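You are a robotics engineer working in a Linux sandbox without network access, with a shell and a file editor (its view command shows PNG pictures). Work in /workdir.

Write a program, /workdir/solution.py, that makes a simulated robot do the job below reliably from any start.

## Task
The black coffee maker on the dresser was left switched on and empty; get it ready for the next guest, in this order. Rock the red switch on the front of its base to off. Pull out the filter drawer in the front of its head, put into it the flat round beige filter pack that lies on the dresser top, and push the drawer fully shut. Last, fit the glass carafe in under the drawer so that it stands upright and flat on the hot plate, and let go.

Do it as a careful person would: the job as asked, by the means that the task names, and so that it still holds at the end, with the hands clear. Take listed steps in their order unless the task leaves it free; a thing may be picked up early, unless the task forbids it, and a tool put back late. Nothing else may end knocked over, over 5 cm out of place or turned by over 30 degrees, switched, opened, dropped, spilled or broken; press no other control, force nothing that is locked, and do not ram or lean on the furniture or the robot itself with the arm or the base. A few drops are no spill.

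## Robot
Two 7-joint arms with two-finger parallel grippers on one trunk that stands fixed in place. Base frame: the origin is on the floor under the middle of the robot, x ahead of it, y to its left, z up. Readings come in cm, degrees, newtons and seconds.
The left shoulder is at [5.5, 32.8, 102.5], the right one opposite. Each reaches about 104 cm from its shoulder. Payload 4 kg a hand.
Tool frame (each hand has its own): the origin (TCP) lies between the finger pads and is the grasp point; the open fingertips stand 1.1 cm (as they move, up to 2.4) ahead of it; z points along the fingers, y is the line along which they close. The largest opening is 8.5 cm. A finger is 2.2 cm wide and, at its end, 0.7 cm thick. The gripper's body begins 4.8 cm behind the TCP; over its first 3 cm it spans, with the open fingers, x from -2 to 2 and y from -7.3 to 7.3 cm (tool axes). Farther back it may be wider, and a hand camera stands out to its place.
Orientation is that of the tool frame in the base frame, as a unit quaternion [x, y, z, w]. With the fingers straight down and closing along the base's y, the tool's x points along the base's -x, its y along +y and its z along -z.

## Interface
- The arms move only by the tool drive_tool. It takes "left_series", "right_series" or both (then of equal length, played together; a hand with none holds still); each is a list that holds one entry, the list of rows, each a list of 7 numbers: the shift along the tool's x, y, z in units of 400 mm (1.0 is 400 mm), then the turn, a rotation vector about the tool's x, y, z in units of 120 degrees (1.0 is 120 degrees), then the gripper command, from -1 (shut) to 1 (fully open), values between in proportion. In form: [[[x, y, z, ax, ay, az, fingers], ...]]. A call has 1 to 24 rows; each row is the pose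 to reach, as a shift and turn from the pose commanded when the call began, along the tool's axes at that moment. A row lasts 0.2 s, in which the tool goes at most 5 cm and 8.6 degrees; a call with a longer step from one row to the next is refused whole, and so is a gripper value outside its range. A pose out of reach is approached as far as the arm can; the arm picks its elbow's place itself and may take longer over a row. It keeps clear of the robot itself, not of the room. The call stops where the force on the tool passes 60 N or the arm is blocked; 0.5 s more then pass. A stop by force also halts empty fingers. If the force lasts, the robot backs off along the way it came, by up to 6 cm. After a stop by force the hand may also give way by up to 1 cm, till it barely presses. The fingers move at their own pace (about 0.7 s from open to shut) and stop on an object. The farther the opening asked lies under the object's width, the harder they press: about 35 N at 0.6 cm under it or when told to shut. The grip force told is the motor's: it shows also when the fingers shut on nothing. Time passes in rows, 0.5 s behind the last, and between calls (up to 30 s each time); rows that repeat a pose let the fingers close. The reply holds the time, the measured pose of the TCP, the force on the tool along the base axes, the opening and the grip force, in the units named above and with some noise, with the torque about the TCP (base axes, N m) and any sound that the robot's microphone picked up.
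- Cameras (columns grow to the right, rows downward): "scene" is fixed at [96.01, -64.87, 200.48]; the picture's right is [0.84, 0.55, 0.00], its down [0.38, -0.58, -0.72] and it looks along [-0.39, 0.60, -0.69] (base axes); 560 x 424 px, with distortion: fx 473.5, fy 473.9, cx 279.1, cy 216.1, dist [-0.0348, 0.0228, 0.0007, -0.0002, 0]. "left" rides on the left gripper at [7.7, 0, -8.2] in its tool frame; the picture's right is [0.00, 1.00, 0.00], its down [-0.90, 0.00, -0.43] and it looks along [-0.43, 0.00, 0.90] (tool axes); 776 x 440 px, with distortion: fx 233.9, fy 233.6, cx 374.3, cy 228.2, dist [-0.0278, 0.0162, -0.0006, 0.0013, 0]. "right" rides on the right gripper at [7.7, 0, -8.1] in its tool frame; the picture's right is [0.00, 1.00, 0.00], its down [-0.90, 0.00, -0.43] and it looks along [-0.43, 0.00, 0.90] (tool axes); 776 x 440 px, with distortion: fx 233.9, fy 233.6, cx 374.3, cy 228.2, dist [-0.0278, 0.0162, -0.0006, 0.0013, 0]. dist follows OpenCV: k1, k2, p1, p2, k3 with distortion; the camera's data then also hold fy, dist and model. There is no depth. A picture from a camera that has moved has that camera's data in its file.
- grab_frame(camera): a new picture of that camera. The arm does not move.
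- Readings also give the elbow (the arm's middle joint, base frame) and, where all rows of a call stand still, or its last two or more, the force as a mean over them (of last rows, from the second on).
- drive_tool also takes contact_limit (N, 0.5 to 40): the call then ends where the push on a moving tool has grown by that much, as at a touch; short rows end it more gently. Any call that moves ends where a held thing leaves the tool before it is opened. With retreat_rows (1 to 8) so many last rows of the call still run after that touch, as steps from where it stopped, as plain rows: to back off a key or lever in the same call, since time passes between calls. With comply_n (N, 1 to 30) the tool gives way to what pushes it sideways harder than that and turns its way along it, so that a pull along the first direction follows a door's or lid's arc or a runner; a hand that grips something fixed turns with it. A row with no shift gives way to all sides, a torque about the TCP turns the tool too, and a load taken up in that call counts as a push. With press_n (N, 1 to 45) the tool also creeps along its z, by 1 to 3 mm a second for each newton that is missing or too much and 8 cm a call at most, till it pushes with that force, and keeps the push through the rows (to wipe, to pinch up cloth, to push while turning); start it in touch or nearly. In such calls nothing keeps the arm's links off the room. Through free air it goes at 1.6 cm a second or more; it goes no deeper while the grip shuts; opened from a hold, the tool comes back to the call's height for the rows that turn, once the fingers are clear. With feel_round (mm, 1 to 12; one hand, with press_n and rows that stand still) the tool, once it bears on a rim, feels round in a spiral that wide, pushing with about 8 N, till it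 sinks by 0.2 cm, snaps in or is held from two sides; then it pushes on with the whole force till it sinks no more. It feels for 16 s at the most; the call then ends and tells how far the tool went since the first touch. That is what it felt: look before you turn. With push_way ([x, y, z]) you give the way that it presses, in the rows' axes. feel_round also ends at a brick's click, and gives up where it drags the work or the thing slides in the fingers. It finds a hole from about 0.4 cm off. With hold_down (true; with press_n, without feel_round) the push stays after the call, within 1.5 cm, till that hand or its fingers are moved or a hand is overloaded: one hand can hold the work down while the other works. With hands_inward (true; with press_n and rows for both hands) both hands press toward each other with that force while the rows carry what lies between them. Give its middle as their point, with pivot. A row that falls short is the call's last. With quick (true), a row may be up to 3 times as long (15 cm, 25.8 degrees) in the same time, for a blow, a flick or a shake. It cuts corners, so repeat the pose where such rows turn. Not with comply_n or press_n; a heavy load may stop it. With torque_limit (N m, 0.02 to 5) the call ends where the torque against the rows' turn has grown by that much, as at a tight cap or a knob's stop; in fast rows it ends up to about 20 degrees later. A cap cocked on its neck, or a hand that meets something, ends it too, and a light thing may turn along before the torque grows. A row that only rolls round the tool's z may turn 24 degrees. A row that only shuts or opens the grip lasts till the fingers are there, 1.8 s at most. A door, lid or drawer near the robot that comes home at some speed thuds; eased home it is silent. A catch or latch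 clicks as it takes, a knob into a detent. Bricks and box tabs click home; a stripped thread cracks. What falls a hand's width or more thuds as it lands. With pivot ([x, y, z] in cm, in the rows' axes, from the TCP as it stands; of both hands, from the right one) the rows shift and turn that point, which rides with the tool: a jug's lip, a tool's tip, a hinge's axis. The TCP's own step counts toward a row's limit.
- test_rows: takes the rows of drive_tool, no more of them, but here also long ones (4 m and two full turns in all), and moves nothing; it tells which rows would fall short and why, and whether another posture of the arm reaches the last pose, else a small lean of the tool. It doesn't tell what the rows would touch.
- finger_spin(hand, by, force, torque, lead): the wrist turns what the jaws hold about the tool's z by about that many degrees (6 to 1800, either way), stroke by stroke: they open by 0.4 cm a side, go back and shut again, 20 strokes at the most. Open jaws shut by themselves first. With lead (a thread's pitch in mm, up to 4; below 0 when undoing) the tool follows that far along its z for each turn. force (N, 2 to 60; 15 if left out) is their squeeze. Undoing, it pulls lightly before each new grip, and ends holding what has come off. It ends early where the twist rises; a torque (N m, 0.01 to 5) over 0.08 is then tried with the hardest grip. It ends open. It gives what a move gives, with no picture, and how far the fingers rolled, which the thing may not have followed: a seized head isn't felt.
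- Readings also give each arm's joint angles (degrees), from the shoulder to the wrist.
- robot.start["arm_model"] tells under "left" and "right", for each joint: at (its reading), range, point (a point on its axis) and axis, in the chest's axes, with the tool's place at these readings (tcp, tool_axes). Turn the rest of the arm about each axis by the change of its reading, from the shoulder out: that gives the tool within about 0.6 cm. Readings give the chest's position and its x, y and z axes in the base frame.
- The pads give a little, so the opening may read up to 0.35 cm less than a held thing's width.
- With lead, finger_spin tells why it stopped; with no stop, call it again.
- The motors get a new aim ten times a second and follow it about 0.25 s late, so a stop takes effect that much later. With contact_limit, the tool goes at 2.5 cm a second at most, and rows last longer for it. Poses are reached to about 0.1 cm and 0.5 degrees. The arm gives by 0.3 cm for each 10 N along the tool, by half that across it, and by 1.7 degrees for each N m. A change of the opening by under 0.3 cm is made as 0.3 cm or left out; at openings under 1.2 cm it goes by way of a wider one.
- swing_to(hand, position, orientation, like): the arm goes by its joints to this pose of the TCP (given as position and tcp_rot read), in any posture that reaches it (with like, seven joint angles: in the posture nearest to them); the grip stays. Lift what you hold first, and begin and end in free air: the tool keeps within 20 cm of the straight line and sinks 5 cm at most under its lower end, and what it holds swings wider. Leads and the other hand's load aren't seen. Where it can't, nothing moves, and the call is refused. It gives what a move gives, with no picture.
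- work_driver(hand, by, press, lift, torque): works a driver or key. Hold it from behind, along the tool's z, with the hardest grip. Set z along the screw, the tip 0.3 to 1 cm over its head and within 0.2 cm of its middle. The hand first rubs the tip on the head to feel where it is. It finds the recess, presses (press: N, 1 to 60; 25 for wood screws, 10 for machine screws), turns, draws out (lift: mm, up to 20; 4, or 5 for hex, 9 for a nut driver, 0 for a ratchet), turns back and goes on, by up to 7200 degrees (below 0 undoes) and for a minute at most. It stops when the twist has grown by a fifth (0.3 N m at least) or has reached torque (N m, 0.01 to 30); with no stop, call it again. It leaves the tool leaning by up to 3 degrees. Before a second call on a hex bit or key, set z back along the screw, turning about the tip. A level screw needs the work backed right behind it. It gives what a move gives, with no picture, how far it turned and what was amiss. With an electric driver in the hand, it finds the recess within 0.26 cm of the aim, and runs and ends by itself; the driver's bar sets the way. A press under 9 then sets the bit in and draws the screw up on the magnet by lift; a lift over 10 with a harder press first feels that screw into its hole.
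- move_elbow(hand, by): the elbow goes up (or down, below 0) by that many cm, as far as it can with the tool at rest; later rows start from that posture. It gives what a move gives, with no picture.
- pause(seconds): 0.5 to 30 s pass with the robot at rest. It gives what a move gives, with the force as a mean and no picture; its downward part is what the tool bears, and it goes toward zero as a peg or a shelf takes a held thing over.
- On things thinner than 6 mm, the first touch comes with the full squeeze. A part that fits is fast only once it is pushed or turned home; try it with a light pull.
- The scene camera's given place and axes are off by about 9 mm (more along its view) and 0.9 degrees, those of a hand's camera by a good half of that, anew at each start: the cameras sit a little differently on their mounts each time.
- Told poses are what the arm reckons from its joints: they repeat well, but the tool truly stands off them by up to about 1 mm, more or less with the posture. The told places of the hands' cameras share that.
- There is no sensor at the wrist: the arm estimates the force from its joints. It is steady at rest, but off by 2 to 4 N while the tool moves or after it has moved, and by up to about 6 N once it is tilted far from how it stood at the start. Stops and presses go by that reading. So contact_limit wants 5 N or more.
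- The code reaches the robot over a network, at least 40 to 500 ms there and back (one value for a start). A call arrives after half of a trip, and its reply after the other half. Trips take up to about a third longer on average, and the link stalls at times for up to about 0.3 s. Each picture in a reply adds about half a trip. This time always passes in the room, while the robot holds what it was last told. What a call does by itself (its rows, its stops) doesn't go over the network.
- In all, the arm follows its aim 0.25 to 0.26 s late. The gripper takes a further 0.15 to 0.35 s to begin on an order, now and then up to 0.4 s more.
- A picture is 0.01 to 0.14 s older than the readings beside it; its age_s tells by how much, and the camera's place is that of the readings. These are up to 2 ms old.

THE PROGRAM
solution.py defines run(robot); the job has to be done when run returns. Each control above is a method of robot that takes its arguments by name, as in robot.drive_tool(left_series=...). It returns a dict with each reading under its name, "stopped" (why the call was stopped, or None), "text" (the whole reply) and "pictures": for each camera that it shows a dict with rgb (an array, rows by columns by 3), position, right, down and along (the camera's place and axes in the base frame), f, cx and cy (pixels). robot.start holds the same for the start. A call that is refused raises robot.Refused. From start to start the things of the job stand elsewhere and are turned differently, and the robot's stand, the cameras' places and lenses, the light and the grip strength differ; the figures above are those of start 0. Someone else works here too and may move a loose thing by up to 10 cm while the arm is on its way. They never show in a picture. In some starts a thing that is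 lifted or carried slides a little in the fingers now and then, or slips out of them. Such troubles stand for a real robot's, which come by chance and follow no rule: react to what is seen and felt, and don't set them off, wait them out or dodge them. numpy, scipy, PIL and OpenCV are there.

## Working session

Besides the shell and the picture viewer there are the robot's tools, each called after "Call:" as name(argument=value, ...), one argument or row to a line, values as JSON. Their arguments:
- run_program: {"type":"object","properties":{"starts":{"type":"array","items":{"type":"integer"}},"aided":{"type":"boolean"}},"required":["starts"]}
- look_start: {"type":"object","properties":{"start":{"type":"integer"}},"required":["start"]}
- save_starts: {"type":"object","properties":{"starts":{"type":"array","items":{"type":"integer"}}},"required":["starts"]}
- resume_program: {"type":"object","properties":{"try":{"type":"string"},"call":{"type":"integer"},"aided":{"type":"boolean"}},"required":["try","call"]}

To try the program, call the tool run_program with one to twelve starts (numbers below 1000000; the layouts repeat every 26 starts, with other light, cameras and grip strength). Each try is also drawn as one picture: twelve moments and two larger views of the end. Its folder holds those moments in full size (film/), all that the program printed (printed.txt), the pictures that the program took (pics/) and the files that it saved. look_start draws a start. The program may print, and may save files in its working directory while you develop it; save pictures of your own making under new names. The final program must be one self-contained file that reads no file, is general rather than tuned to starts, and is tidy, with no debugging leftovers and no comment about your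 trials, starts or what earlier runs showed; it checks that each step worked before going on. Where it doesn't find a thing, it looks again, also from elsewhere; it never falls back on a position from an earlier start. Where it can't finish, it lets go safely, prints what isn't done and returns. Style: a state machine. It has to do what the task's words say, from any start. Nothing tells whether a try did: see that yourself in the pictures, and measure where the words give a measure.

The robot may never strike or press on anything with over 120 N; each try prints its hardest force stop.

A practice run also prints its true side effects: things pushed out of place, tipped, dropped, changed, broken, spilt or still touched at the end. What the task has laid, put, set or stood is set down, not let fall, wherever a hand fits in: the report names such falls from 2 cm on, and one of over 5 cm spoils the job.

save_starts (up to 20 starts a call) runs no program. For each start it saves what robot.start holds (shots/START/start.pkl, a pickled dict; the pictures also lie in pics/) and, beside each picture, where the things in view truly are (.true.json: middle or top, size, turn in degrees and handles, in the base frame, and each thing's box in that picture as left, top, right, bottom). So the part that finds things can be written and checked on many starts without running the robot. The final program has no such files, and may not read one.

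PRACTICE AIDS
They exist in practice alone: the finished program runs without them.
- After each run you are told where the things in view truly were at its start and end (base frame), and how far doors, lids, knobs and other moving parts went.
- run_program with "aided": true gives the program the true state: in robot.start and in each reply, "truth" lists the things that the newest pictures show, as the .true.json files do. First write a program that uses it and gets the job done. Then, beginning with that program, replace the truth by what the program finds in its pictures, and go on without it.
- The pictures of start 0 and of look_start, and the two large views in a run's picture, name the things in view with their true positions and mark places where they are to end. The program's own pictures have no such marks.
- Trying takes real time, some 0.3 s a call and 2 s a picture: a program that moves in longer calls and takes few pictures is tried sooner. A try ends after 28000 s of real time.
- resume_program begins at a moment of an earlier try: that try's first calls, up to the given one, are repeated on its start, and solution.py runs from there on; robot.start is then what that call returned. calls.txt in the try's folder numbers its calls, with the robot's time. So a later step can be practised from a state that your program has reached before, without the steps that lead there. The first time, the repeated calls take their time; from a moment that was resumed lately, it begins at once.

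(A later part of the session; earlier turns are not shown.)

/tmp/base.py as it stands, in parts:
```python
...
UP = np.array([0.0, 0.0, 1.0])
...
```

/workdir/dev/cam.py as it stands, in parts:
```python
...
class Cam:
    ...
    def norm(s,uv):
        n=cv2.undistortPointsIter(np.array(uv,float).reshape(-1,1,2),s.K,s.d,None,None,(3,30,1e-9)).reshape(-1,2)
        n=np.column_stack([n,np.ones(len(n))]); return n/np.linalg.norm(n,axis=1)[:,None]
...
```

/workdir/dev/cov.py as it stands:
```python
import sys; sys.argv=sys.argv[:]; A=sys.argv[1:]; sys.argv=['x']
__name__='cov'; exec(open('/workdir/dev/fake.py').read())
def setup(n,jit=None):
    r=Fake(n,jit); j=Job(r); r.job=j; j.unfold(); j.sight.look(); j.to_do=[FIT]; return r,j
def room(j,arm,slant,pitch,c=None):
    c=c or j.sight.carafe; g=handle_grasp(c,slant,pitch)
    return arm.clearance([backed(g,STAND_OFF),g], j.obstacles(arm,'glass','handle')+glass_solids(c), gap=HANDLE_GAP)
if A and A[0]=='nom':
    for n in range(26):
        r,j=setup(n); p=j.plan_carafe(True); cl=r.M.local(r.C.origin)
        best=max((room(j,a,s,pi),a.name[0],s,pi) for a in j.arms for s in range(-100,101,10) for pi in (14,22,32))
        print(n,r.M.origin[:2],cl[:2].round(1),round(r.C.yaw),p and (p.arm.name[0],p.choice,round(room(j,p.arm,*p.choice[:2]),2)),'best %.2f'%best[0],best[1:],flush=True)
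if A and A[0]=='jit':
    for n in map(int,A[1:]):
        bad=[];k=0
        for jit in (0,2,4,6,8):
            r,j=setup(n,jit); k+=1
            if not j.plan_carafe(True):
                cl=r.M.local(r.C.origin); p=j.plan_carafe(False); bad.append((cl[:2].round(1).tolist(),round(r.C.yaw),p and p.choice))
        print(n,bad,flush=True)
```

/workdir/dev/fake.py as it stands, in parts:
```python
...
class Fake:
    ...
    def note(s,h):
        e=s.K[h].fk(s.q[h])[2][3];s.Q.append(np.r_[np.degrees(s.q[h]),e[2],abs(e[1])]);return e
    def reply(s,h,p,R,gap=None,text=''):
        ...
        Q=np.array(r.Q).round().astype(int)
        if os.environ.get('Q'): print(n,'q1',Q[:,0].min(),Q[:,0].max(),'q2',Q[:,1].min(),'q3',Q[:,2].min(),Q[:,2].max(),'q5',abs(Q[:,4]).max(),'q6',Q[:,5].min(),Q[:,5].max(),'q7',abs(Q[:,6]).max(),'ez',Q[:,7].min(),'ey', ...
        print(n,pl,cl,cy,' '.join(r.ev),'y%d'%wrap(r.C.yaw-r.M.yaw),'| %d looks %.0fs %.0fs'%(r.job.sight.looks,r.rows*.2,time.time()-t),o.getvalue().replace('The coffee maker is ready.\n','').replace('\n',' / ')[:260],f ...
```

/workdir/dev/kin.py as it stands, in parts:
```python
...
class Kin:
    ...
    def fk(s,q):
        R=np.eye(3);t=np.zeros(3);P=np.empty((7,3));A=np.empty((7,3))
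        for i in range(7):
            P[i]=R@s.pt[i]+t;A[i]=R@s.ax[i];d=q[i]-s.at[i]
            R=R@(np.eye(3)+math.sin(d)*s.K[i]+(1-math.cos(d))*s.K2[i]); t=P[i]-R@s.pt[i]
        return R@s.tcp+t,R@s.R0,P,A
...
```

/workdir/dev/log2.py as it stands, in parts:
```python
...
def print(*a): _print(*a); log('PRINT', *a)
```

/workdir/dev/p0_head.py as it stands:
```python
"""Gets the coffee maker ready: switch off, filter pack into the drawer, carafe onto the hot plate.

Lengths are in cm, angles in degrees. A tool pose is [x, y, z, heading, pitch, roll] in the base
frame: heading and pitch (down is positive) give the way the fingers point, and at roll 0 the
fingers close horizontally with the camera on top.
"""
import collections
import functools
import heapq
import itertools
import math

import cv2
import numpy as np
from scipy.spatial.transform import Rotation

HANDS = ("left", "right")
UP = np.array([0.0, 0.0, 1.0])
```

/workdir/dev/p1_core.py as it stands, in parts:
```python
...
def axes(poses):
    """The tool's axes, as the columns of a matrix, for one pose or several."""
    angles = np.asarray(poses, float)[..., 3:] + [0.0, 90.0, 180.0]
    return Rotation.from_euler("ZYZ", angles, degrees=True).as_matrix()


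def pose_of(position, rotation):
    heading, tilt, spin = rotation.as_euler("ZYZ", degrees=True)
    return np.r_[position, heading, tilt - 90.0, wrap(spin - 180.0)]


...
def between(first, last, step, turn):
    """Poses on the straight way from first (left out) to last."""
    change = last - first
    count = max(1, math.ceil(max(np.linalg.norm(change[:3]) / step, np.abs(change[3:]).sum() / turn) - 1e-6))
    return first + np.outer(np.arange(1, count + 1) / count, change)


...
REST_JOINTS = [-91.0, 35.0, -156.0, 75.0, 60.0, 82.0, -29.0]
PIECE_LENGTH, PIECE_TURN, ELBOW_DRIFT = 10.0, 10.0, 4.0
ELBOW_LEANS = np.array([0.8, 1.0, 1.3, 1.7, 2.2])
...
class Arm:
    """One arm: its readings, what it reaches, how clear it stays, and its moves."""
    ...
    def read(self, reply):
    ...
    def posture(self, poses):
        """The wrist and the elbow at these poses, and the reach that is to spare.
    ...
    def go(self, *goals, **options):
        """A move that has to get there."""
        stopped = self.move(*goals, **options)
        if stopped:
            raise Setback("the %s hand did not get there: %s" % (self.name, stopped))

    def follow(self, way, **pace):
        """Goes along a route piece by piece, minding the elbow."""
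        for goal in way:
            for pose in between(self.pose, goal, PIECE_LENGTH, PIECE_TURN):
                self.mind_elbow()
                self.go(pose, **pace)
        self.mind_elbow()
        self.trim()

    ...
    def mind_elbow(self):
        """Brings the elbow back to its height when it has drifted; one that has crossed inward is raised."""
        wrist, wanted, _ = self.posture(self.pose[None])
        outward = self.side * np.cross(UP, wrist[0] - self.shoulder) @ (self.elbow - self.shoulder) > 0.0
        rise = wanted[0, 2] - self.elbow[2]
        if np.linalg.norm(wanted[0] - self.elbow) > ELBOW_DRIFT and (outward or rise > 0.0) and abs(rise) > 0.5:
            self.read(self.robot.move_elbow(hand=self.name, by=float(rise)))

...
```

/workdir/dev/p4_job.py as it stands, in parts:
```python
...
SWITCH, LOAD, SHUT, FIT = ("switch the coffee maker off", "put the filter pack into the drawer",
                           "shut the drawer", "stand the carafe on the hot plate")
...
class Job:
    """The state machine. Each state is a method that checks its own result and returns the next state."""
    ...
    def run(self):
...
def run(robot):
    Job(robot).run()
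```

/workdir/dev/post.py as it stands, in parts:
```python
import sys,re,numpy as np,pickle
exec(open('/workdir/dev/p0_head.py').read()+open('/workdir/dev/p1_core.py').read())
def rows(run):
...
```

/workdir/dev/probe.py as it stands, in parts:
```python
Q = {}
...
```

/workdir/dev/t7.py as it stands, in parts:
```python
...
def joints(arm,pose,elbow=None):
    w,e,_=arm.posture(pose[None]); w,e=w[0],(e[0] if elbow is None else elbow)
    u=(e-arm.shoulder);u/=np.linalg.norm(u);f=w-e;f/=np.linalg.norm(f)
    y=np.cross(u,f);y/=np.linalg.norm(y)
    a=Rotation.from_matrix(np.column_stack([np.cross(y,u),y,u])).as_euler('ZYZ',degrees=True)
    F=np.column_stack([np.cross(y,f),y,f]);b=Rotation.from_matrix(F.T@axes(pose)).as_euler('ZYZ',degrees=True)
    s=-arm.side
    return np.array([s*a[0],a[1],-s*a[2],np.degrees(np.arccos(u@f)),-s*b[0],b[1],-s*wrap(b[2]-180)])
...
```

```bash
cd /workdir && export OMP_NUM_THREADS=1; cat > dev/trace.py <<'E'
import sys; N,H,LO,HI=int(sys.argv[1]),sys.argv[2],int(sys.argv[3]),int(sys.argv[4]); sys.argv=['x']
exec(open('/workdir/dev/cov.py').read())
import inspect
r=Fake(N); j=Job(r); r.job=j
_r=Arm.read
def rd(self,rep):
    _r(self,rep)
    if self.name==H and j.to_do in ([FIT],[]):
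        n[0]+=1
        p=pose_of(self.position,self.rotation); w,e,sp=self.posture(p[None]); f=axes(p)[:,2]
        if LO<n[0]<HI: print(n[0],[x.function for x in inspect.stack(0)[1:8] if x.function not in('go','move','drive','follow')][:2],p[:5].round().astype(int).tolist(),self.joints.round().astype(int).tolist(),self.elbow.round().astype(int).tolist(),e[0].round().astype(int).tolist(),'bend',round(np.degrees(np.arccos((w[0]-e[0])@f/self.fore))))
n=[0];Arm.read=rd
j.run()
E
python dev/trace.py 24 left 0 26; python dev/trace.py 12 right 20 40;  grep "^l" runs/033_start76/log.txt | awk '$2>186 && $2<202' | cut -c1-160
```

```text
1 ['grip', 'travel'] [68, 18, 137, -45, 30] [-38, 35, -85, 52, 19, 61, 21] [24, 48, 137] [24, 48, 137] bend 62
2 ['travel', 'close_in'] [70, 11, 132, -42, 25] [-36, 33, -80, 68, 22, 39, 12] [24, 47, 138] [25, 48, 137] bend 41
3 ['travel', 'close_in'] [71, 4, 128, -39, 20] [-24, 30, -65, 78, 27, 19, 0] [24, 42, 139] [27, 45, 136] bend 26
4 ['mind_elbow', 'travel'] [71, 4, 128, -39, 20] [-28, 37, -80, 78, 55, 25, -20] [28, 46, 136] [27, 45, 136] bend 26
5 ['travel', 'close_in'] [73, -3, 123, -35, 16] [4, 26, -30, 83, 68, -1, -54] [24, 32, 140] [36, 43, 129] bend 37
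6 ['mind_elbow', 'travel'] [73, -3, 123, -35, 16] [-17, 52, -90, 83, -71, -37, 120] [37, 44, 129] [36, 43, 129] bend 37
7 ['travel', 'close_in'] [77, -7, 123, -39, 15] [-8, 57, -87, 71, -75, -34, 131] [40, 39, 126] [39, 39, 128] bend 30
8 ['travel', 'close_in'] [81, -12, 123, -42, 14] [1, 63, -87, 55, -83, -31, 149] [43, 34, 122] [40, 32, 127] bend 22
9 ['mind_elbow', 'travel'] [81, -12, 123, -42, 14] [2, 55, -68, 56, -102, -21, 150] [40, 33, 127] [40, 32, 127] bend 22
10 ['close_in', 'take_carafe'] [83, -14, 122, -42, 14] [6, 59, -70, 49, -103, -23, 157] [42, 31, 125] [39, 29, 127] bend 18
11 ['take_carafe', 'fit_carafe'] [86, -16, 121, -42, 14] [11, 64, -74, 38, -106, -26, 167] [43, 27, 122] [40, 24, 126] bend 19
12 ['grip', 'take_carafe'] [86, -16, 121, -42, 14] [11, 64, -74, 38, -106, -26, 167] [43, 27, 122] [40, 24, 126] bend 19
13 ['take_carafe', 'fit_carafe'] [86, -16, 123, -42, 14] [12, 63, -76, 34, -107, -29, 171] [43, 26, 122] [39, 24, 126] bend 22
14 ['feel', 'bring_carafe'] [86, -16, 123, -42, 14] [12, 63, -76, 34, -107, -29, 171] [43, 26, 122] [39, 24, 126] bend 22
15 ['mind_elbow', 'carry'] [86, -16, 123, -42, 14] [14, 59, -60, 35, -128, -24, 177] [41, 25, 124] [39, 24, 126] bend 22
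16 ['carry', 'fit_carafe'] [82, -13, 123, -33, 14] [19, 44, -27, 55, -119, -12, 136] [33, 24, 133] [39, 29, 127] bend 30
17 ['mind_elbow', 'carry'] [82, -13, 123, -33, 14] [8, 55, -67, 55, -80, -30, 127] [40, 29, 127] [39, 29, 127] bend 30
18 ['carry', 'fit_carafe'] [78, -11, 123, -24, 14] [8, 48, -63, 67, -68, -40, 103] [37, 30, 131] [36, 29, 131] bend 40
19 ['carry', 'fit_carafe'] [74, -8, 123, -15, 14] [10, 43, -61, 75, -65, -52, 92] [34, 29, 134] [33, 29, 134] bend 51
20 ['carry', 'fit_carafe'] [70, -5, 123, -6, 14] [13, 39, -59, 80, -67, -65, 85] [32, 28, 135] [31, 28, 135] bend 65
21 ['carry', 'fit_carafe'] [66, -3, 123, 3, 14] [18, 37, -58, 82, -71, -77, 80] [30, 26, 137] [30, 26, 136] bend 78
22 ['carry', 'fit_carafe'] [62, 0, 123, 11, 14] [23, 35, -56, 83, -74, -89, 77] [28, 25, 137] [28, 25, 137] bend 90
23 ['carry', 'fit_carafe'] [62, 4, 123, 19, 14] [23, 35, -54, 83, -77, -94, 75] [28, 24, 137] [28, 24, 137] bend 95
24 ['carry', 'fit_carafe'] [62, 8, 123, 27, 14] [23, 35, -52, 81, -79, -100, 74] [28, 24, 137] [28, 24, 137] bend 101
25 ['carry', 'fit_carafe'] [61, 12, 123, 35, 14] [23, 36, -51, 80, -81, -105, 73] [29, 24, 137] [29, 24, 137] bend 106
The coffee maker is ready.
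21 ['mind_elbow', 'travel'] [52, -28, 130, 35, 22] [-91, 44, -126, 102, 34, 37, 1] [4, -62, 133] [4, -62, 133] bend 38
22 ['travel', 'close_in'] [54, -26, 123, 35, 22] [-88, 43, -117, 111, 37, 23, 0] [5, -61, 134] [5, -61, 134] bend 24
23 ['close_in', 'take_carafe'] [56, -25, 122, 35, 22] [-84, 40, -112, 110, 38, 20, -1] [7, -60, 135] [8, -60, 135] bend 21
24 ['take_carafe', 'fit_carafe'] [59, -23, 121, 35, 22] [-77, 38, -104, 109, 39, 15, -2] [10, -58, 136] [13, -61, 133] bend 24
25 ['grip', 'take_carafe'] [59, -23, 121, 35, 22] [-77, 38, -104, 109, 39, 15, -2] [10, -58, 136] [13, -61, 133] bend 24
26 ['take_carafe', 'fit_carafe'] [59, -23, 123, 35, 22] [-77, 38, -106, 107, 38, 18, -2] [10, -58, 136] [11, -59, 135] bend 21
27 ['feel', 'bring_carafe'] [59, -23, 123, 35, 22] [-77, 38, -106, 107, 38, 18, -2] [10, -58, 136] [11, -59, 135] bend 21
28 ['carry', 'fit_carafe'] [57, -15, 123, 25, 22] [-90, 12, -113, 112, 30, 5, -19] [5, -41, 144] [17, -55, 137] bend 40
29 ['mind_elbow', 'carry'] [57, -15, 123, 25, 22] [-59, 38, -115, 112, 94, 41, -69] [18, -55, 136] [17, -55, 137] bend 40
30 ['carry', 'fit_carafe'] [55, -7, 123, 16, 22] [-39, 19, -99, 109, 93, 48, -90] [15, -42, 142] [22, -45, 139] bend 64
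31 ['mind_elbow', 'carry'] [55, -7, 123, 16, 22] [-32, 31, -106, 109, 100, 64, -89] [23, -45, 139] [22, -45, 139] bend 64
32 ['carry', 'fit_carafe'] [53, 1, 123, 6, 22] [4, 27, -80, 97, 96, 79, -98] [25, -33, 140] [25, -33, 140] bend 81
33 ['carry', 'fit_carafe'] [54, 6, 123, -2, 22] [26, 34, -68, 83, 99, 93, -98] [27, -24, 138] [25, -24, 138] bend 90
34 ['carry', 'fit_carafe'] [54, 12, 123, -10, 22] [42, 43, -60, 64, 104, 102, -94] [28, -15, 134] [25, -15, 135] bend 97
35 ['feel', 'bring_carafe'] [57, 12, 125, -10, 22] [41, 44, -59, 57, 105, 99, -88] [28, -15, 133] [25, -15, 135] bend 94
36 ['feel', 'bring_carafe'] [61, 12, 125, -10, 22] [40, 46, -58, 53, 106, 96, -85] [29, -14, 132] [26, -14, 134] bend 91
37 ['feel', 'bring_carafe'] [64, 12, 125, -10, 22] [40, 48, -57, 47, 107, 92, -81] [30, -14, 131] [28, -13, 133] bend 88
38 ['feel', 'bring_carafe'] [68, 12, 125, -10, 22] [40, 51, -56, 39, 109, 88, -76] [31, -13, 129] [29, -12, 131] bend 84
39 ['feel', 'bring_carafe'] [68, 12, 124, -10, 22] [39, 51, -56, 42, 109, 88, -78] [32, -13, 129] [29, -13, 131] bend 84
The coffee maker is ready.
l 187.4 travel<close_in        [69.4, 10.68, 132.38, -41.63, 25.56, 0.34] F[0.4, 0.5, -0.6] g2.73/0 q[-36, 34, -83, 68, 27, 40, 9] e[24, 47, 138] 
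l 188.8 travel<close_in        [71.28, 4.1, 127.88, -38.35, 20.54, 0.02] F[0.7, 0.8, -1.0] g2.73/0 q[-25, 31, -67, 78, 32, 20, -4] e[25, 43, 139] 
l 190.6 mind_elbow<travel      [71.3, 4.11, 127.85, -38.27, 20.72, 0.06] F[0.3, 1.3, -1.7] g2.73/0 q[-27, 36, -78, 78, 54, 25, -19] e[27, 45, 137] 
l 192.4 travel<close_in        [73.07, -2.51, 123.3, -34.98, 16.0, 0.16] F[1.3, 0.2, -2.6] g2.73/0 q[4, 26, -30, 83, 68, 0, -54] e[24, 32, 140] 
l 197.2 mind_elbow<travel      [73.17, -2.53, 123.26, -34.89, 16.04, 0.07] F[1.2, -0.3, -2.0] g2.73/0 q[66, 38, 76, 86, 70, -46, -98] e[18, 9, 135] 
l 198.4 travel<close_in        [77.23, -7.41, 122.74, -38.1, 15.14, 0.28] F[1.0, 0.3, -0.8] g2.73/0 q[59, 45, 71, 74, 68, -46, -103] e[22, 8, 132] 
l 199.5 mind_elbow<travel      [77.24, -7.36, 122.81, -38.02, 14.96, 0.26] F[2.3, 0.8, -1.6] g2.73/0 q[58, 43, 68, 74, 70, -44, -102] e[22, 9, 133] 
l 200.8 travel<close_in        [81.25, -12.22, 122.42, -41.46, 14.18, 0.28] F[0.4, 0.3, -0.9] g2.73/0 q[50, 50, 63, 59, 70, -44, -109] e[27, 8, 129] 
l 201.8 mind_elbow<travel      [81.27, -12.18, 122.43, -41.51, 14.07, 0.23] F[0.4, -0.5, -1.1] g2.73/0 q[50, 49, 61, 59, 72, -43, -108] e[27, 9, 130] 
```

```bash
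cd /workdir && export OMP_NUM_THREADS=1; python - <<'E'
p='dev/fake.py'; s=open(p).read()
s=s.replace("e=s.K[h].fk(s.q[h])[2][3];s.Q.append(np.r_[np.degrees(s.q[h]),e[2],abs(e[1])]);return e",
"""P=s.K[h].fk(s.q[h])[2];e=P[3];w=P[5]-P[1];w/=np.linalg.norm(w);o=np.cross(UP,w);o/=np.linalg.norm(o);u=np.cross(w,o);sw=np.degrees(np.arctan2((e-P[1])@o*(1 if h=='left' else -1),(e-P[1])@u));s.Q.append(np.r_[np.degrees(s.q[h]),e[2],sw]);return e""")
s=s.replace("'ey',Q[:,8].min()","'swivel',Q[:,8].min()")
open(p,'w').write(s)
E
cat > dev/q.sh <<'E'
export OMP_NUM_THREADS=1; cd /workdir; (Q=1 python dev/fake.py $1 0 1 2 3 4 5 6 7 8 9 10 11 12 > /tmp/c1.txt &  Q=1 python dev/fake.py $1 13 14 15 16 17 18 19 20 21 22 23 24 25 > /tmp/c2.txt; wait)
cat /tmp/c1.txt /tmp/c2.txt | awk '{printf "%s:q6=%s,q7=%s,sw=%s,c=%s/%s%s  ", $1,$13,$16,$20,$22,$25,(NF>26?" !"$26" "$27" "$28:"")} END{print ""}'
E
sh dev/q.sh -; python - <<'E'
p='/workdir/dev/p1_core.py'; s=open(p).read()
def rep(a,b):
    global s
    assert s.count(a)==1,(s.count(a),a); s=s.replace(a,b)
rep('''        """Goes along a route piece by piece, minding the elbow."""
        for goal in way:
            for pose in between(self.pose, goal, PIECE_LENGTH, PIECE_TURN):
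                self.mind_elbow()
                self.go(pose, **pace)
''','''        """Goes along a route piece by piece, minding the elbow, which drifts fastest when the wrist is straight."""
        for goal in way:
            poses = between(self.pose, goal, PIECE_LENGTH, PIECE_TURN)
            while len(poses):
                self.mind_elbow()
                piece, poses = np.split(poses, [1 if abs(self.joints[5]) < STRAIGHT_WRIST else 2])
                self.go(piece[-1], **pace)
''')
rep("PIECE_LENGTH, PIECE_TURN, ELBOW_DRIFT = 10.0, 10.0, 4.0","PIECE_LENGTH, PIECE_TURN, ELBOW_DRIFT, STRAIGHT_WRIST = 5.0, 5.0, 4.0, 35.0")
open(p,'w').write(s)
E
echo; sh dev/q.sh -
```

```text
0:q6=10,q7=103,sw=17,c=153/16  1:q6=41,q7=92,sw=21,c=128/13  2:q6=37,q7=100,sw=21,c=136/14  3:q6=31,q7=106,sw=23,c=156/17  4:q6=9,q7=108,sw=24,c=172/23  5:q6=10,q7=103,sw=29,c=149/25  6:q6=9,q7=98,sw=24,c=177/22  7:q6=10,q7=106,sw=21,c=148/22  8:q6=34,q7=102,sw=25,c=131/14  9:q6=9,q7=102,sw=22,c=212/22  10:q6=10,q7=105,sw=19,c=168/23  11:q6=16,q7=102,sw=22,c=167/17  12:q6=5,q7=98,sw=15,c=164/15  13:q6=32,q7=100,sw=21,c=154/14  14:q6=32,q7=95,sw=26,c=128/13  15:q6=11,q7=101,sw=23,c=144/20  16:q6=21,q7=104,sw=21,c=156/14  17:q6=10,q7=97,sw=21,c=176/22  18:q6=34,q7=99,sw=19,c=160/14  19:q6=11,q7=104,sw=22,c=144/23  20:q6=10,q7=105,sw=21,c=141/18  21:q6=14,q7=107,sw=24,c=140/19  22:q6=51,q7=101,sw=14,c=141/16  23:q6=11,q7=107,sw=21,c=150/23  24:q6=-105,q7=177,sw=16,c=143/19  25:q6=5,q7=110,sw=21,c=164/23  

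0:q6=10,q7=103,sw=22,c=155/19  1:q6=41,q7=92,sw=20,c=131/14  2:q6=37,q7=100,sw=20,c=134/14  3:q6=30,q7=106,sw=18,c=158/17  4:q6=12,q7=108,sw=23,c=175/25  5:q6=10,q7=103,sw=26,c=156/28  6:q6=10,q7=98,sw=27,c=187/25  7:q6=12,q7=106,sw=23,c=153/26  8:q6=33,q7=102,sw=24,c=131/14  9:q6=14,q7=102,sw=23,c=221/27  10:q6=12,q7=105,sw=17,c=177/27  11:q6=20,q7=102,sw=23,c=169/18  12:q6=10,q7=98,sw=17,c=165/17  13:q6=31,q7=100,sw=23,c=158/15  14:q6=38,q7=96,sw=24,c=128/11  15:q6=10,q7=101,sw=25,c=146/24  16:q6=25,q7=103,sw=12,c=159/16  17:q6=12,q7=97,sw=20,c=182/25  18:q6=33,q7=98,sw=14,c=163/15  19:q6=10,q7=104,sw=19,c=151/27  20:q6=11,q7=105,sw=23,c=145/19  21:q6=12,q7=107,sw=23,c=144/21  22:q6=49,q7=101,sw=15,c=140/16  23:q6=11,q7=107,sw=20,c=155/27  24:q6=11,q7=107,sw=22,c=146/21  25:q6=4,q7=110,sw=21,c=166/24  
```

```bash
cd /workdir && ls dev runs | head -80 && cat dev/build.sh && wc -l dev/p*.py
```

```text
dev:
ba.pkl
ba.py
ba2.py
base.py
brief.py
build.sh
cache.py
cam.py
cov.py
e1.py
e10.py
e2.py
e3.py
e4.py
e5.py
e6.py
e7.py
e8.py
e9.py
f005.npy
fake.py
g1.py
g2.py
kin.py
lab.py
log.py
log2.py
p0_head.py
p1_core.py
p2_shapes.py
p3a_view.py
p3b_models.py
p3c_sight.py
p4_job.py
post.py
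probe.py
q.sh
relook.py
replay.py
sheet.py
show.py
showt.py
solution_dev_030.py
solution_final_031.py
stats.py
stub.py
t1.py
t2.py
t3.py
t4.py
t5.py
t6.py
t7.py
t8.py
tr.py
trace.py
zoom.py

runs:
004_start0
005_start0
006_start0
007_start0
008_start7
009_start7
010_start7
011_start7
012_start7
013_start0
013_start10
013_start22
013_start6
014_start10
015_start1
015_start10
015_start2
015_start22
016_start10
016_start17
#!/bin/sh
cd /workdir/dev
P="p0_head.py p1_core.py p2_shapes.py p3a_view.py p3b_models.py p3c_sight.py p4_job.py"
case "$1" in
dev) cat $P log.py probe.py log2.py > ../solution.py;;
final) cat $P > ../solution.py;;
esac
cd .. && python -m py_compile solution.py && echo built
   19 dev/p0_head.py
  377 dev/p1_core.py
   68 dev/p2_shapes.py
  214 dev/p3a_view.py
   60 dev/p3b_models.py
  295 dev/p3c_sight.py
  685 dev/p4_job.py
   15 dev/post.py
   22 dev/probe.py
 1755 total
```

```bash
cd /workdir && cat dev/p0_head.py dev/p1_core.py
```

```text
"""Gets the coffee maker ready: switch off, filter pack into the drawer, carafe onto the hot plate.

Lengths are in cm, angles in degrees. A tool pose is [x, y, z, heading, pitch, roll] in the base
frame: heading and pitch (down is positive) give the way the fingers point, and at roll 0 the
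fingers close horizontally with the camera on top.
"""
import collections
import functools
import heapq
import itertools
import math

import cv2
import numpy as np
from scipy.spatial.transform import Rotation

HANDS = ("left", "right")
UP = np.array([0.0, 0.0, 1.0])


class Setback(Exception):
    """A step did not work out, and has to be begun again from a fresh look."""


# ---------------------------------------------------------------- geometry

def wrap(angle):
    return (angle + 180.0) % 360.0 - 180.0


def bearing(vector):
    return math.degrees(math.atan2(vector[1], vector[0]))


def level(heading):
    """The horizontal unit vector of a heading."""
    return np.array([math.cos(math.radians(heading)), math.sin(math.radians(heading)), 0.0])


def axes(poses):
    """The tool's axes, as the columns of a matrix, for one pose or several."""
    angles = np.asarray(poses, float)[..., 3:] + [0.0, 90.0, 180.0]
    return Rotation.from_euler("ZYZ", angles, degrees=True).as_matrix()


def pose_of(position, rotation):
    heading, tilt, spin = rotation.as_euler("ZYZ", degrees=True)
    return np.r_[position, heading, tilt - 90.0, wrap(spin - 180.0)]


def aim(point, angles, tool_point=(0.0, 0.0, 0.0)):
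    """The pose with these angles that brings a point of the tool to a point of the room."""
    pose = np.r_[point, angles].astype(float)
    pose[:3] -= axes(pose) @ np.asarray(tool_point, float)
    return pose


def shifted(pose, shift):
    return pose + np.r_[shift, 0.0, 0.0, 0.0]


def backed(pose, distance):
    """The pose drawn back along its fingers."""
    return shifted(pose, -distance * axes(pose)[:, 2])


def between(first, last, step, turn):
    """Poses on the straight way from first (left out) to last."""
    change = last - first
    count = max(1, math.ceil(max(np.linalg.norm(change[:3]) / step, np.abs(change[3:]).sum() / turn) - 1e-6))
    return first + np.outer(np.arange(1, count + 1) / count, change)


class Place:
    """Where an upright thing stands: the middle of its foot and the heading of its x axis."""

    def __init__(self, origin, yaw=0.0):
        self.origin, self.yaw = np.array(origin, float), float(wrap(yaw))
        self.axes = np.column_stack([level(yaw), level(yaw + 90.0), UP])

    def at(self, points):
        return np.asarray(points, float) @ self.axes.T + self.origin

    def local(self, points):
        return (np.asarray(points, float) - self.origin) @ self.axes

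    def moved(self, change):
        """The place at [x, y, z, yaw] of this one's frame."""
        return Place(self.at(change[:3]), self.yaw + change[3])


class Solid:
    """An upright box at a place, grown sideways by a radius."""

    def __init__(self, place, low, high, radius=0.0):
        self.place, self.radius = place, radius
        self.middle, self.half = np.add(high, low) / 2.0, np.subtract(high, low) / 2.0

    def distance(self, points):
        out = np.abs(self.place.local(points) - self.middle) - self.half
        side = np.hypot(np.maximum(out[..., 0], 0.0), np.maximum(out[..., 1], 0.0)) - self.radius
        side += np.minimum(np.maximum(out[..., 0], out[..., 1]), 0.0)
        rise = out[..., 2]
        return np.hypot(np.maximum(side, 0.0), np.maximum(rise, 0.0)) + np.minimum(np.maximum(side, rise), 0.0)

    def hides(self, points, eye):
        """Which of the points it hides from the eye."""
        start, half = self.place.local(eye) - self.middle, self.half + [0.9 * self.radius, 0.9 * self.radius, 0.0]
        way = self.place.local(points) - self.middle - start + 1e-9
        walls = np.stack([(-half - start) / way, (half - start) / way])
        enters, leaves = walls.min(0).max(-1), walls.max(0).min(-1)
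        return (enters < leaves) & (enters < 1.0) & (leaves > 0.0)


class Balls:
    """An obstacle made of balls, each a row [x, y, z, radius]."""

    def __init__(self, balls):
        self.balls = np.asarray(balls, float)

    def distance(self, points):
        centres = self.balls[:, :3]
        squares = np.sum(points ** 2, -1)[..., None] - 2.0 * points @ centres.T + np.sum(centres ** 2, -1)
        return (np.sqrt(np.maximum(squares, 0.0)) - self.balls[:, 3]).min(-1)


# ---------------------------------------------------------------- the arms

FULL_GAP = 8.5
FINGER_HALF_WIDTH = 1.1
TOUCH_SQUEEZE, SAFE_SQUEEZE = 1.5, 16.0
LINK_RADIUS = 5.8
TRAVEL_MARGIN = 2.0
REST_JOINTS = [-91.0, 35.0, -156.0, 75.0, 60.0, 82.0, -29.0]
PIECE_LENGTH, PIECE_TURN, ELBOW_DRIFT, STRAIGHT_WRIST = 5.0, 5.0, 4.0, 35.0
ELBOW_LEANS = np.array([0.8, 1.0, 1.3, 1.7, 2.2])
NO_LOAD = np.zeros((0, 4))


def finger_tip(gap):
    """How far the fingertips stand ahead of the TCP; they move on an arc."""
    return 1.1 + 5.7 * (math.sqrt(1.0 - (0.643 - (FULL_GAP - gap) / 11.4) ** 2) - 0.766)


def hand_balls(gap):
    """Balls in the tool frame that cover the hand with its camera and last link, and those of the fingers."""
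    tip, half = finger_tip(gap), gap / 2.0
    palm = [(0, 0, -6.3, 2.4), (0, 0, -10.5, 3.9), (0, 0, -14, 4.0), (0, 0, -18, 4.2), (0, 0, -22, 4.2),
            (0, 0, -26.5, 4.8), (-3.8, 0, -9.6, 2.1), (-3.8, 0, -11.2, 2.1), (8.2, 0, -9.2, 2.8), (5.2, 0, -10.6, 1.6)]
    fingers = []
    for side in (-1, 1):
        palm += [(0, side * (half + 1.5), tip - 5.2, 1.6), (0, side * (half + 7.4) / 2, (tip - 13.5) / 2, 1.7),
                 (0, side * 5.7, -8.3, 1.7), (0, side * 2, -8.3, 2.7), (6.2, side * 2, -16.5, 3.3)]
        fingers += [(x, side * (half + 0.5), tip - back, 0.7) for x in (-0.45, 0.45) for back in (0.7, 2.0, 3.3)]
    return np.array(palm, float), np.array(fingers, float)


class Arm:
    """One arm: its readings, what it reaches, how clear it stays, and its moves."""

    def __init__(self, robot, name):
        self.robot, self.name = robot, name
        self.side = 1.0 if name == "left" else -1.0
        model = robot.start["arm_model"][name]
        joints = np.array(model["point"])
        self.shoulder = np.array(robot.start["chest position"]) + joints[1] @ np.array(robot.start["chest axes"])
        self.upper = np.linalg.norm(joints[3] - joints[1])
        self.fore = np.linalg.norm(joints[5] - joints[3])
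        self.hand = np.linalg.norm(np.array(model["tcp"]) - joints[5])
        self.opening = FULL_GAP
        self.load = NO_LOAD
        self.read(robot.start)
        self.told = self.position, self.rotation

    def read(self, reply):
        self.position = np.array(reply[self.name + "_position"], float)
        self.rotation = Rotation.from_quat(reply[self.name + "_tcp_rot"])
        self.force = np.array(reply[self.name + "_wrist_force"], float)
        self.gap = float(reply[self.name + "_finger_gap"])
        self.squeeze = float(reply[self.name + "_gripper_force"])
        self.elbow = np.array(reply[self.name + "_elbow"], float)
        self.joints = np.array(reply[self.name + "_joint angles"], float)

    @property
    def pose(self):
        """The pose that the arm is told to hold."""
        return pose_of(*self.told)

    @property
    def gripping(self):
        return self.squeeze > TOUCH_SQUEEZE and self.gap > 0.4

    def at(self, points):
        """Where points of the tool frame are in the room."""
        return np.asarray(points, float) @ self.rotation.as_matrix().T + self.position

    def local(self, points):
        return (points - self.position) @ self.rotation.as_matrix()

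    def body(self):
        """The arm as it stands, as an obstacle for the other one."""
        wrist = self.at([0.0, 0.0, -self.hand])
        links = [a + (b - a) * share for a, b in ((self.shoulder, self.elbow), (self.elbow, wrist))
                 for share in (0.2, 0.4, 0.6, 0.8, 1.0)]
        hand = [(0, 0, -22), (3, 0, -15), (5, 0, -8), (0, 3, -6), (0, -3, -6), (0, 2, -1), (0, -2, -1)]
        return Balls([(*centre, 6.5) for centre in links + list(self.at(hand))])

    def posture(self, poses):
        """The wrist and the elbow at these poses, and the reach that is to spare.

        The elbow is kept up and outward: were it to pass over the shoulder, the first joint would wind up.
        Where the fingers turn inward, it is lowered till they dip under the forearm's line, or the wrist would.
        """
        fingers = axes(poses)[:, :, 2]
        wrist = poses[:, :3] - self.hand * fingers
        span = np.linalg.norm(wrist - self.shoulder, axis=1)
        way = (wrist - self.shoulder) / span[:, None]
        ahead = (poses[:, :3] - self.shoulder) * [1.0, 1.0, 0.0]
        ahead /= np.linalg.norm(ahead, axis=1)[:, None]
        aside = UP + self.side * ELBOW_LEANS[:, None, None] * np.cross(UP, ahead)
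        aside -= np.sum(aside * way, -1, keepdims=True) * way
        along = np.minimum((self.upper ** 2 - self.fore ** 2 + span ** 2) / (2.0 * span), self.upper)
        aside *= (np.sqrt(self.upper ** 2 - along ** 2) / np.linalg.norm(aside, axis=-1))[..., None]
        elbows = self.shoulder + along[:, None] * way + aside
        forearms = (wrist - elbows) / self.fore
        bent = (forearms[..., 2] - fingers[:, 2] > 0.3) | (self.side * np.cross(forearms, fingers)[..., 2] > 0.6)
        bent[-1] = True
        elbow = elbows[np.argmax(bent, 0), np.arange(len(poses))]
        bend = np.degrees(np.arccos(np.clip(np.sum((wrist - elbow) * fingers, 1) / self.fore, -1.0, 1.0)))
        wound = np.arctan2(elbow[:, 1] - self.shoulder[1], elbow[:, 0] - self.shoulder[0])
        spare = [self.upper + self.fore - 0.5 - span, span - 35.0, (112.0 - bend) / 4.0,
                 np.sum((wrist - self.shoulder) * ahead, 1) - 7.0, 40.0 - np.abs(np.degrees(wound)) / 4.0]
        return wrist, elbow, np.min(spare, axis=0)

    def distances(self, poses, solids, gap=None, touch=(), load=None):
        """For each pose, the distance to each solid and, last, the reach that is to spare.

        The solids in touch may be met by the fingers and their load, but not by the rest of the hand.
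        """
        poses = np.atleast_2d(poses)
        palm, fingers = hand_balls(self.gap if gap is None else gap)
        balls = np.vstack([palm, fingers, self.load if load is None else load])
        wrist, elbow, spare = self.posture(poses)
        links = [wrist + (elbow - wrist) * share for share in (0.0, 0.25, 0.5, 0.75, 1.0)]
        links += [elbow + (self.shoulder - elbow) * share for share in (0.2, 0.4, 0.6)]
        hand = poses[:, None, :3] + np.einsum("nij,kj->nki", axes(poses), balls[:, :3])
        centres = np.concatenate([np.stack(links, 1), hand], axis=1)
        radii, rest = np.r_[np.full(len(links), LINK_RADIUS), balls[:, 3]], len(links) + len(palm)
        return np.column_stack([(solid.distance(centres) - radii).min(1) for solid in solids]
                               + [(solid.distance(centres[:, :rest]) - radii[:rest]).min(1) for solid in touch]
                               + [np.where(spare < 0.0, spare - 5.0, 99.0)])

    def clearance(self, poses, solids, **shape):
        """The least distance to the solids on the straight ways through these poses; below zero if out of reach."""
        poses = np.atleast_2d(poses)
        steps = [poses[0]] + [between(a, b, 1.5, 5.0) for a, b in zip(poses, poses[1:])]
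        return self.distances(np.vstack(steps), solids, **shape).min()

    def route(self, goal, solids, flat=False, allowed=None):
        """Waypoints to the goal that keep clear of the solids, found on a small roadmap.

        A flat way keeps the height and the lean of its ends; allowed sorts out other waypoints.
        """
        start, rng = self.pose, np.random.default_rng(0)
        line = start + rng.uniform(0.0, 1.0, (700, 1)) * (goal - start)
        spread = rng.normal(0.0, 1.0, (700, 6)) * rng.uniform(0.3, 1.6, (700, 1))
        exits = [shifted(end, up * UP - back * level(end[3] + aside)) for end in (start, goal)
                 for back, aside, up in ((0, 0, 4), (0, 0, 10), (5, 0, 0), (12, 0, 0), (5, 0, 4), (10, 0, 8),
                                         (16, 0, 12), (6, 70, 2), (6, -70, 2)) if not (flat and up)]
        spots = np.vstack([exits, line + spread * ([8, 8, 0, 18, 0, 0] if flat else [9, 9, 7, 15, 8, 0])])
        if allowed:
            spots = spots[allowed(spots)]
        nodes = np.vstack([start, goal, spots[self.distances(spots, solids).min(1) > TRAVEL_MARGIN][:110]])
        for gain in (0.25, 0.06):
            way = self.shortest_way(nodes, solids, gain)
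            if way:
                return way
        raise Setback("the %s hand has no free way" % self.name)

    def shortest_way(self, nodes, solids, gain):
        """From the first node to the second. Where an end is close to a solid, the way has to gain on it per cm."""
        room = self.distances(nodes, solids) - 0.2
        scaled = nodes * [1, 1, 1, 0.25, 0.25, 0.15]
        length = np.linalg.norm(scaled[:, None] - scaled[None], axis=2) + 3.0
        queue, came_from = [(0.0, 0.0, 0, 0)], {}
        while queue and 1 not in came_from:
            _, cost, node, parent = heapq.heappop(queue)
            if node in came_from:
                continue
            steps = between(nodes[parent], nodes[node], 1.2, 4.0)
            needed = np.min([room[end] + gain * np.linalg.norm(steps[:, :3] - nodes[end, :3], axis=1)[:, None]
                             for end in (parent, node)], axis=0)
            if node and np.any(self.distances(steps, solids) < np.minimum(needed, TRAVEL_MARGIN - 0.2)):
                continue
            came_from[node] = parent
            for other in set(range(len(nodes))) - set(came_from):
                total = cost + length[node, other]
                heapq.heappush(queue, (total + (other != 1) * length[other, 1], total, other, node))
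        way = [1] if 1 in came_from else []
        while way and came_from[way[-1]]:
            way.append(came_from[way[-1]])
        return [nodes[node] for node in reversed(way)]

    def drive(self, steps, **options):
        """One call of drive_tool through (position, rotation) pairs; returns why it ended early, or None."""
        origin, back, grip = self.told[0], self.told[1].inv(), 2.0 * self.opening / FULL_GAP - 1.0
        rows = [[*back.apply(position - origin) / 40.0, *(back * rotation).as_rotvec(degrees=True) / 120.0, grip]
                for position, rotation in steps]
        reply = self.robot.drive_tool(**{self.name + "_series": [np.array(rows).tolist()]}, **options)
        self.read(reply)
        stopped = reply["stopped"] or ("out of reach" if "out of reach" in reply["text"] else None)
        if not stopped and np.linalg.norm(self.position - steps[-1][0]) > 1.0:
            stopped = "held back"
        self.told = (self.position, self.rotation) if stopped else steps[-1]
        return stopped

    def move(self, *goals, step=3.5, turn=8.0, **options):
        """Goes straight from goal to goal; returns why it was stopped, or None."""
        corners = [self.pose, *goals]
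        legs = [np.vstack([between(a, b, step, turn), b]) for a, b in zip(corners, corners[1:])]
        poses = np.vstack(legs)
        for first in range(0, len(poses), 24):
            part = poses[first:first + 24]
            stopped = self.drive(list(zip(part[:, :3], Rotation.from_matrix(axes(part)))), **options)
            if stopped:
                return stopped
        return None

    def go(self, *goals, **options):
        """A move that has to get there."""
        stopped = self.move(*goals, **options)
        if stopped:
            raise Setback("the %s hand did not get there: %s" % (self.name, stopped))

    def follow(self, way, **pace):
        """Goes along a route piece by piece, minding the elbow, which drifts fastest when the wrist is straight."""
        for goal in way:
            poses = between(self.pose, goal, PIECE_LENGTH, PIECE_TURN)
            while len(poses):
                self.mind_elbow()
                piece, poses = np.split(poses, [1 if abs(self.joints[5]) < STRAIGHT_WRIST else 2])
                self.go(piece[-1], **pace)
        self.mind_elbow()
        self.trim()

    def bear_along(self, goal, force):
        """Goes level to the goal, bearing down on what the hand holds till the force reads so much."""
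        down = self.told[1].inv().apply(-UP).tolist()
        self.go(np.r_[goal[:2], self.pose[2], goal[3:]], step=0.5, press_n=max(float(force), 1.0), push_way=down)
        self.told = np.r_[self.told[0][:2], self.position[2]], self.told[1]

    def feel(self, *goals, step=0.3):
        """Creeps from goal to goal; tells whether it met something on the way."""
        stopped = self.move(*goals, step=step, turn=3.0, contact_limit=6.0)
        if stopped and ("reach" in stopped or "left the tool" in stopped):
            raise Setback("the %s hand did not get there: %s" % (self.name, stopped))
        return bool(stopped)

    def trim(self):
        """In free air: takes up any lasting difference between the told and the measured pose."""
        turn = math.degrees((self.told[1].inv() * self.rotation).magnitude())
        if np.linalg.norm(self.position - self.told[0]) > 0.13 or turn > 0.5:
            self.told = self.position, self.rotation

    def grip(self, opening):
        """Drives the fingers to an opening and waits for them."""
        self.opening = float(np.clip(opening, 0.0, FULL_GAP))
        self.drive([self.told] * 3)

    def pinch(self, widest, narrowest):
        """Shuts the fingers bit by bit till they touch a soft thing, then as far as it bears without a dent."""
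        for opening in np.arange(widest, narrowest, -0.32):
            self.grip(opening)
            if self.gripping:
                width = self.gap
                self.grip(width + 0.3)
                self.grip(width - 0.58)
                if self.squeeze < SAFE_SQUEEZE and self.gap > width - 0.09:
                    self.grip(width - 0.89)
                break

    def mind_elbow(self):
        """Brings the elbow back to its height when it has drifted; one that has crossed inward is raised."""
        wrist, wanted, _ = self.posture(self.pose[None])
        outward = self.side * np.cross(UP, wrist[0] - self.shoulder) @ (self.elbow - self.shoulder) > 0.0
        rise = wanted[0, 2] - self.elbow[2]
        if np.linalg.norm(wanted[0] - self.elbow) > ELBOW_DRIFT and (outward or rise > 0.0) and abs(rise) > 0.5:
            self.read(self.robot.move_elbow(hand=self.name, by=float(rise)))

    def swing(self, pose):
        """Goes by the joints to the high rest pose, into the posture with the elbow outward."""
        rotation = Rotation.from_matrix(axes(pose))
        self.read(self.robot.swing_to(hand=self.name, position=pose[:3].tolist(), like=REST_JOINTS,
                                      orientation=rotation.as_quat().tolist()))
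        self.told = pose[:3], rotation
        self.trim()
```

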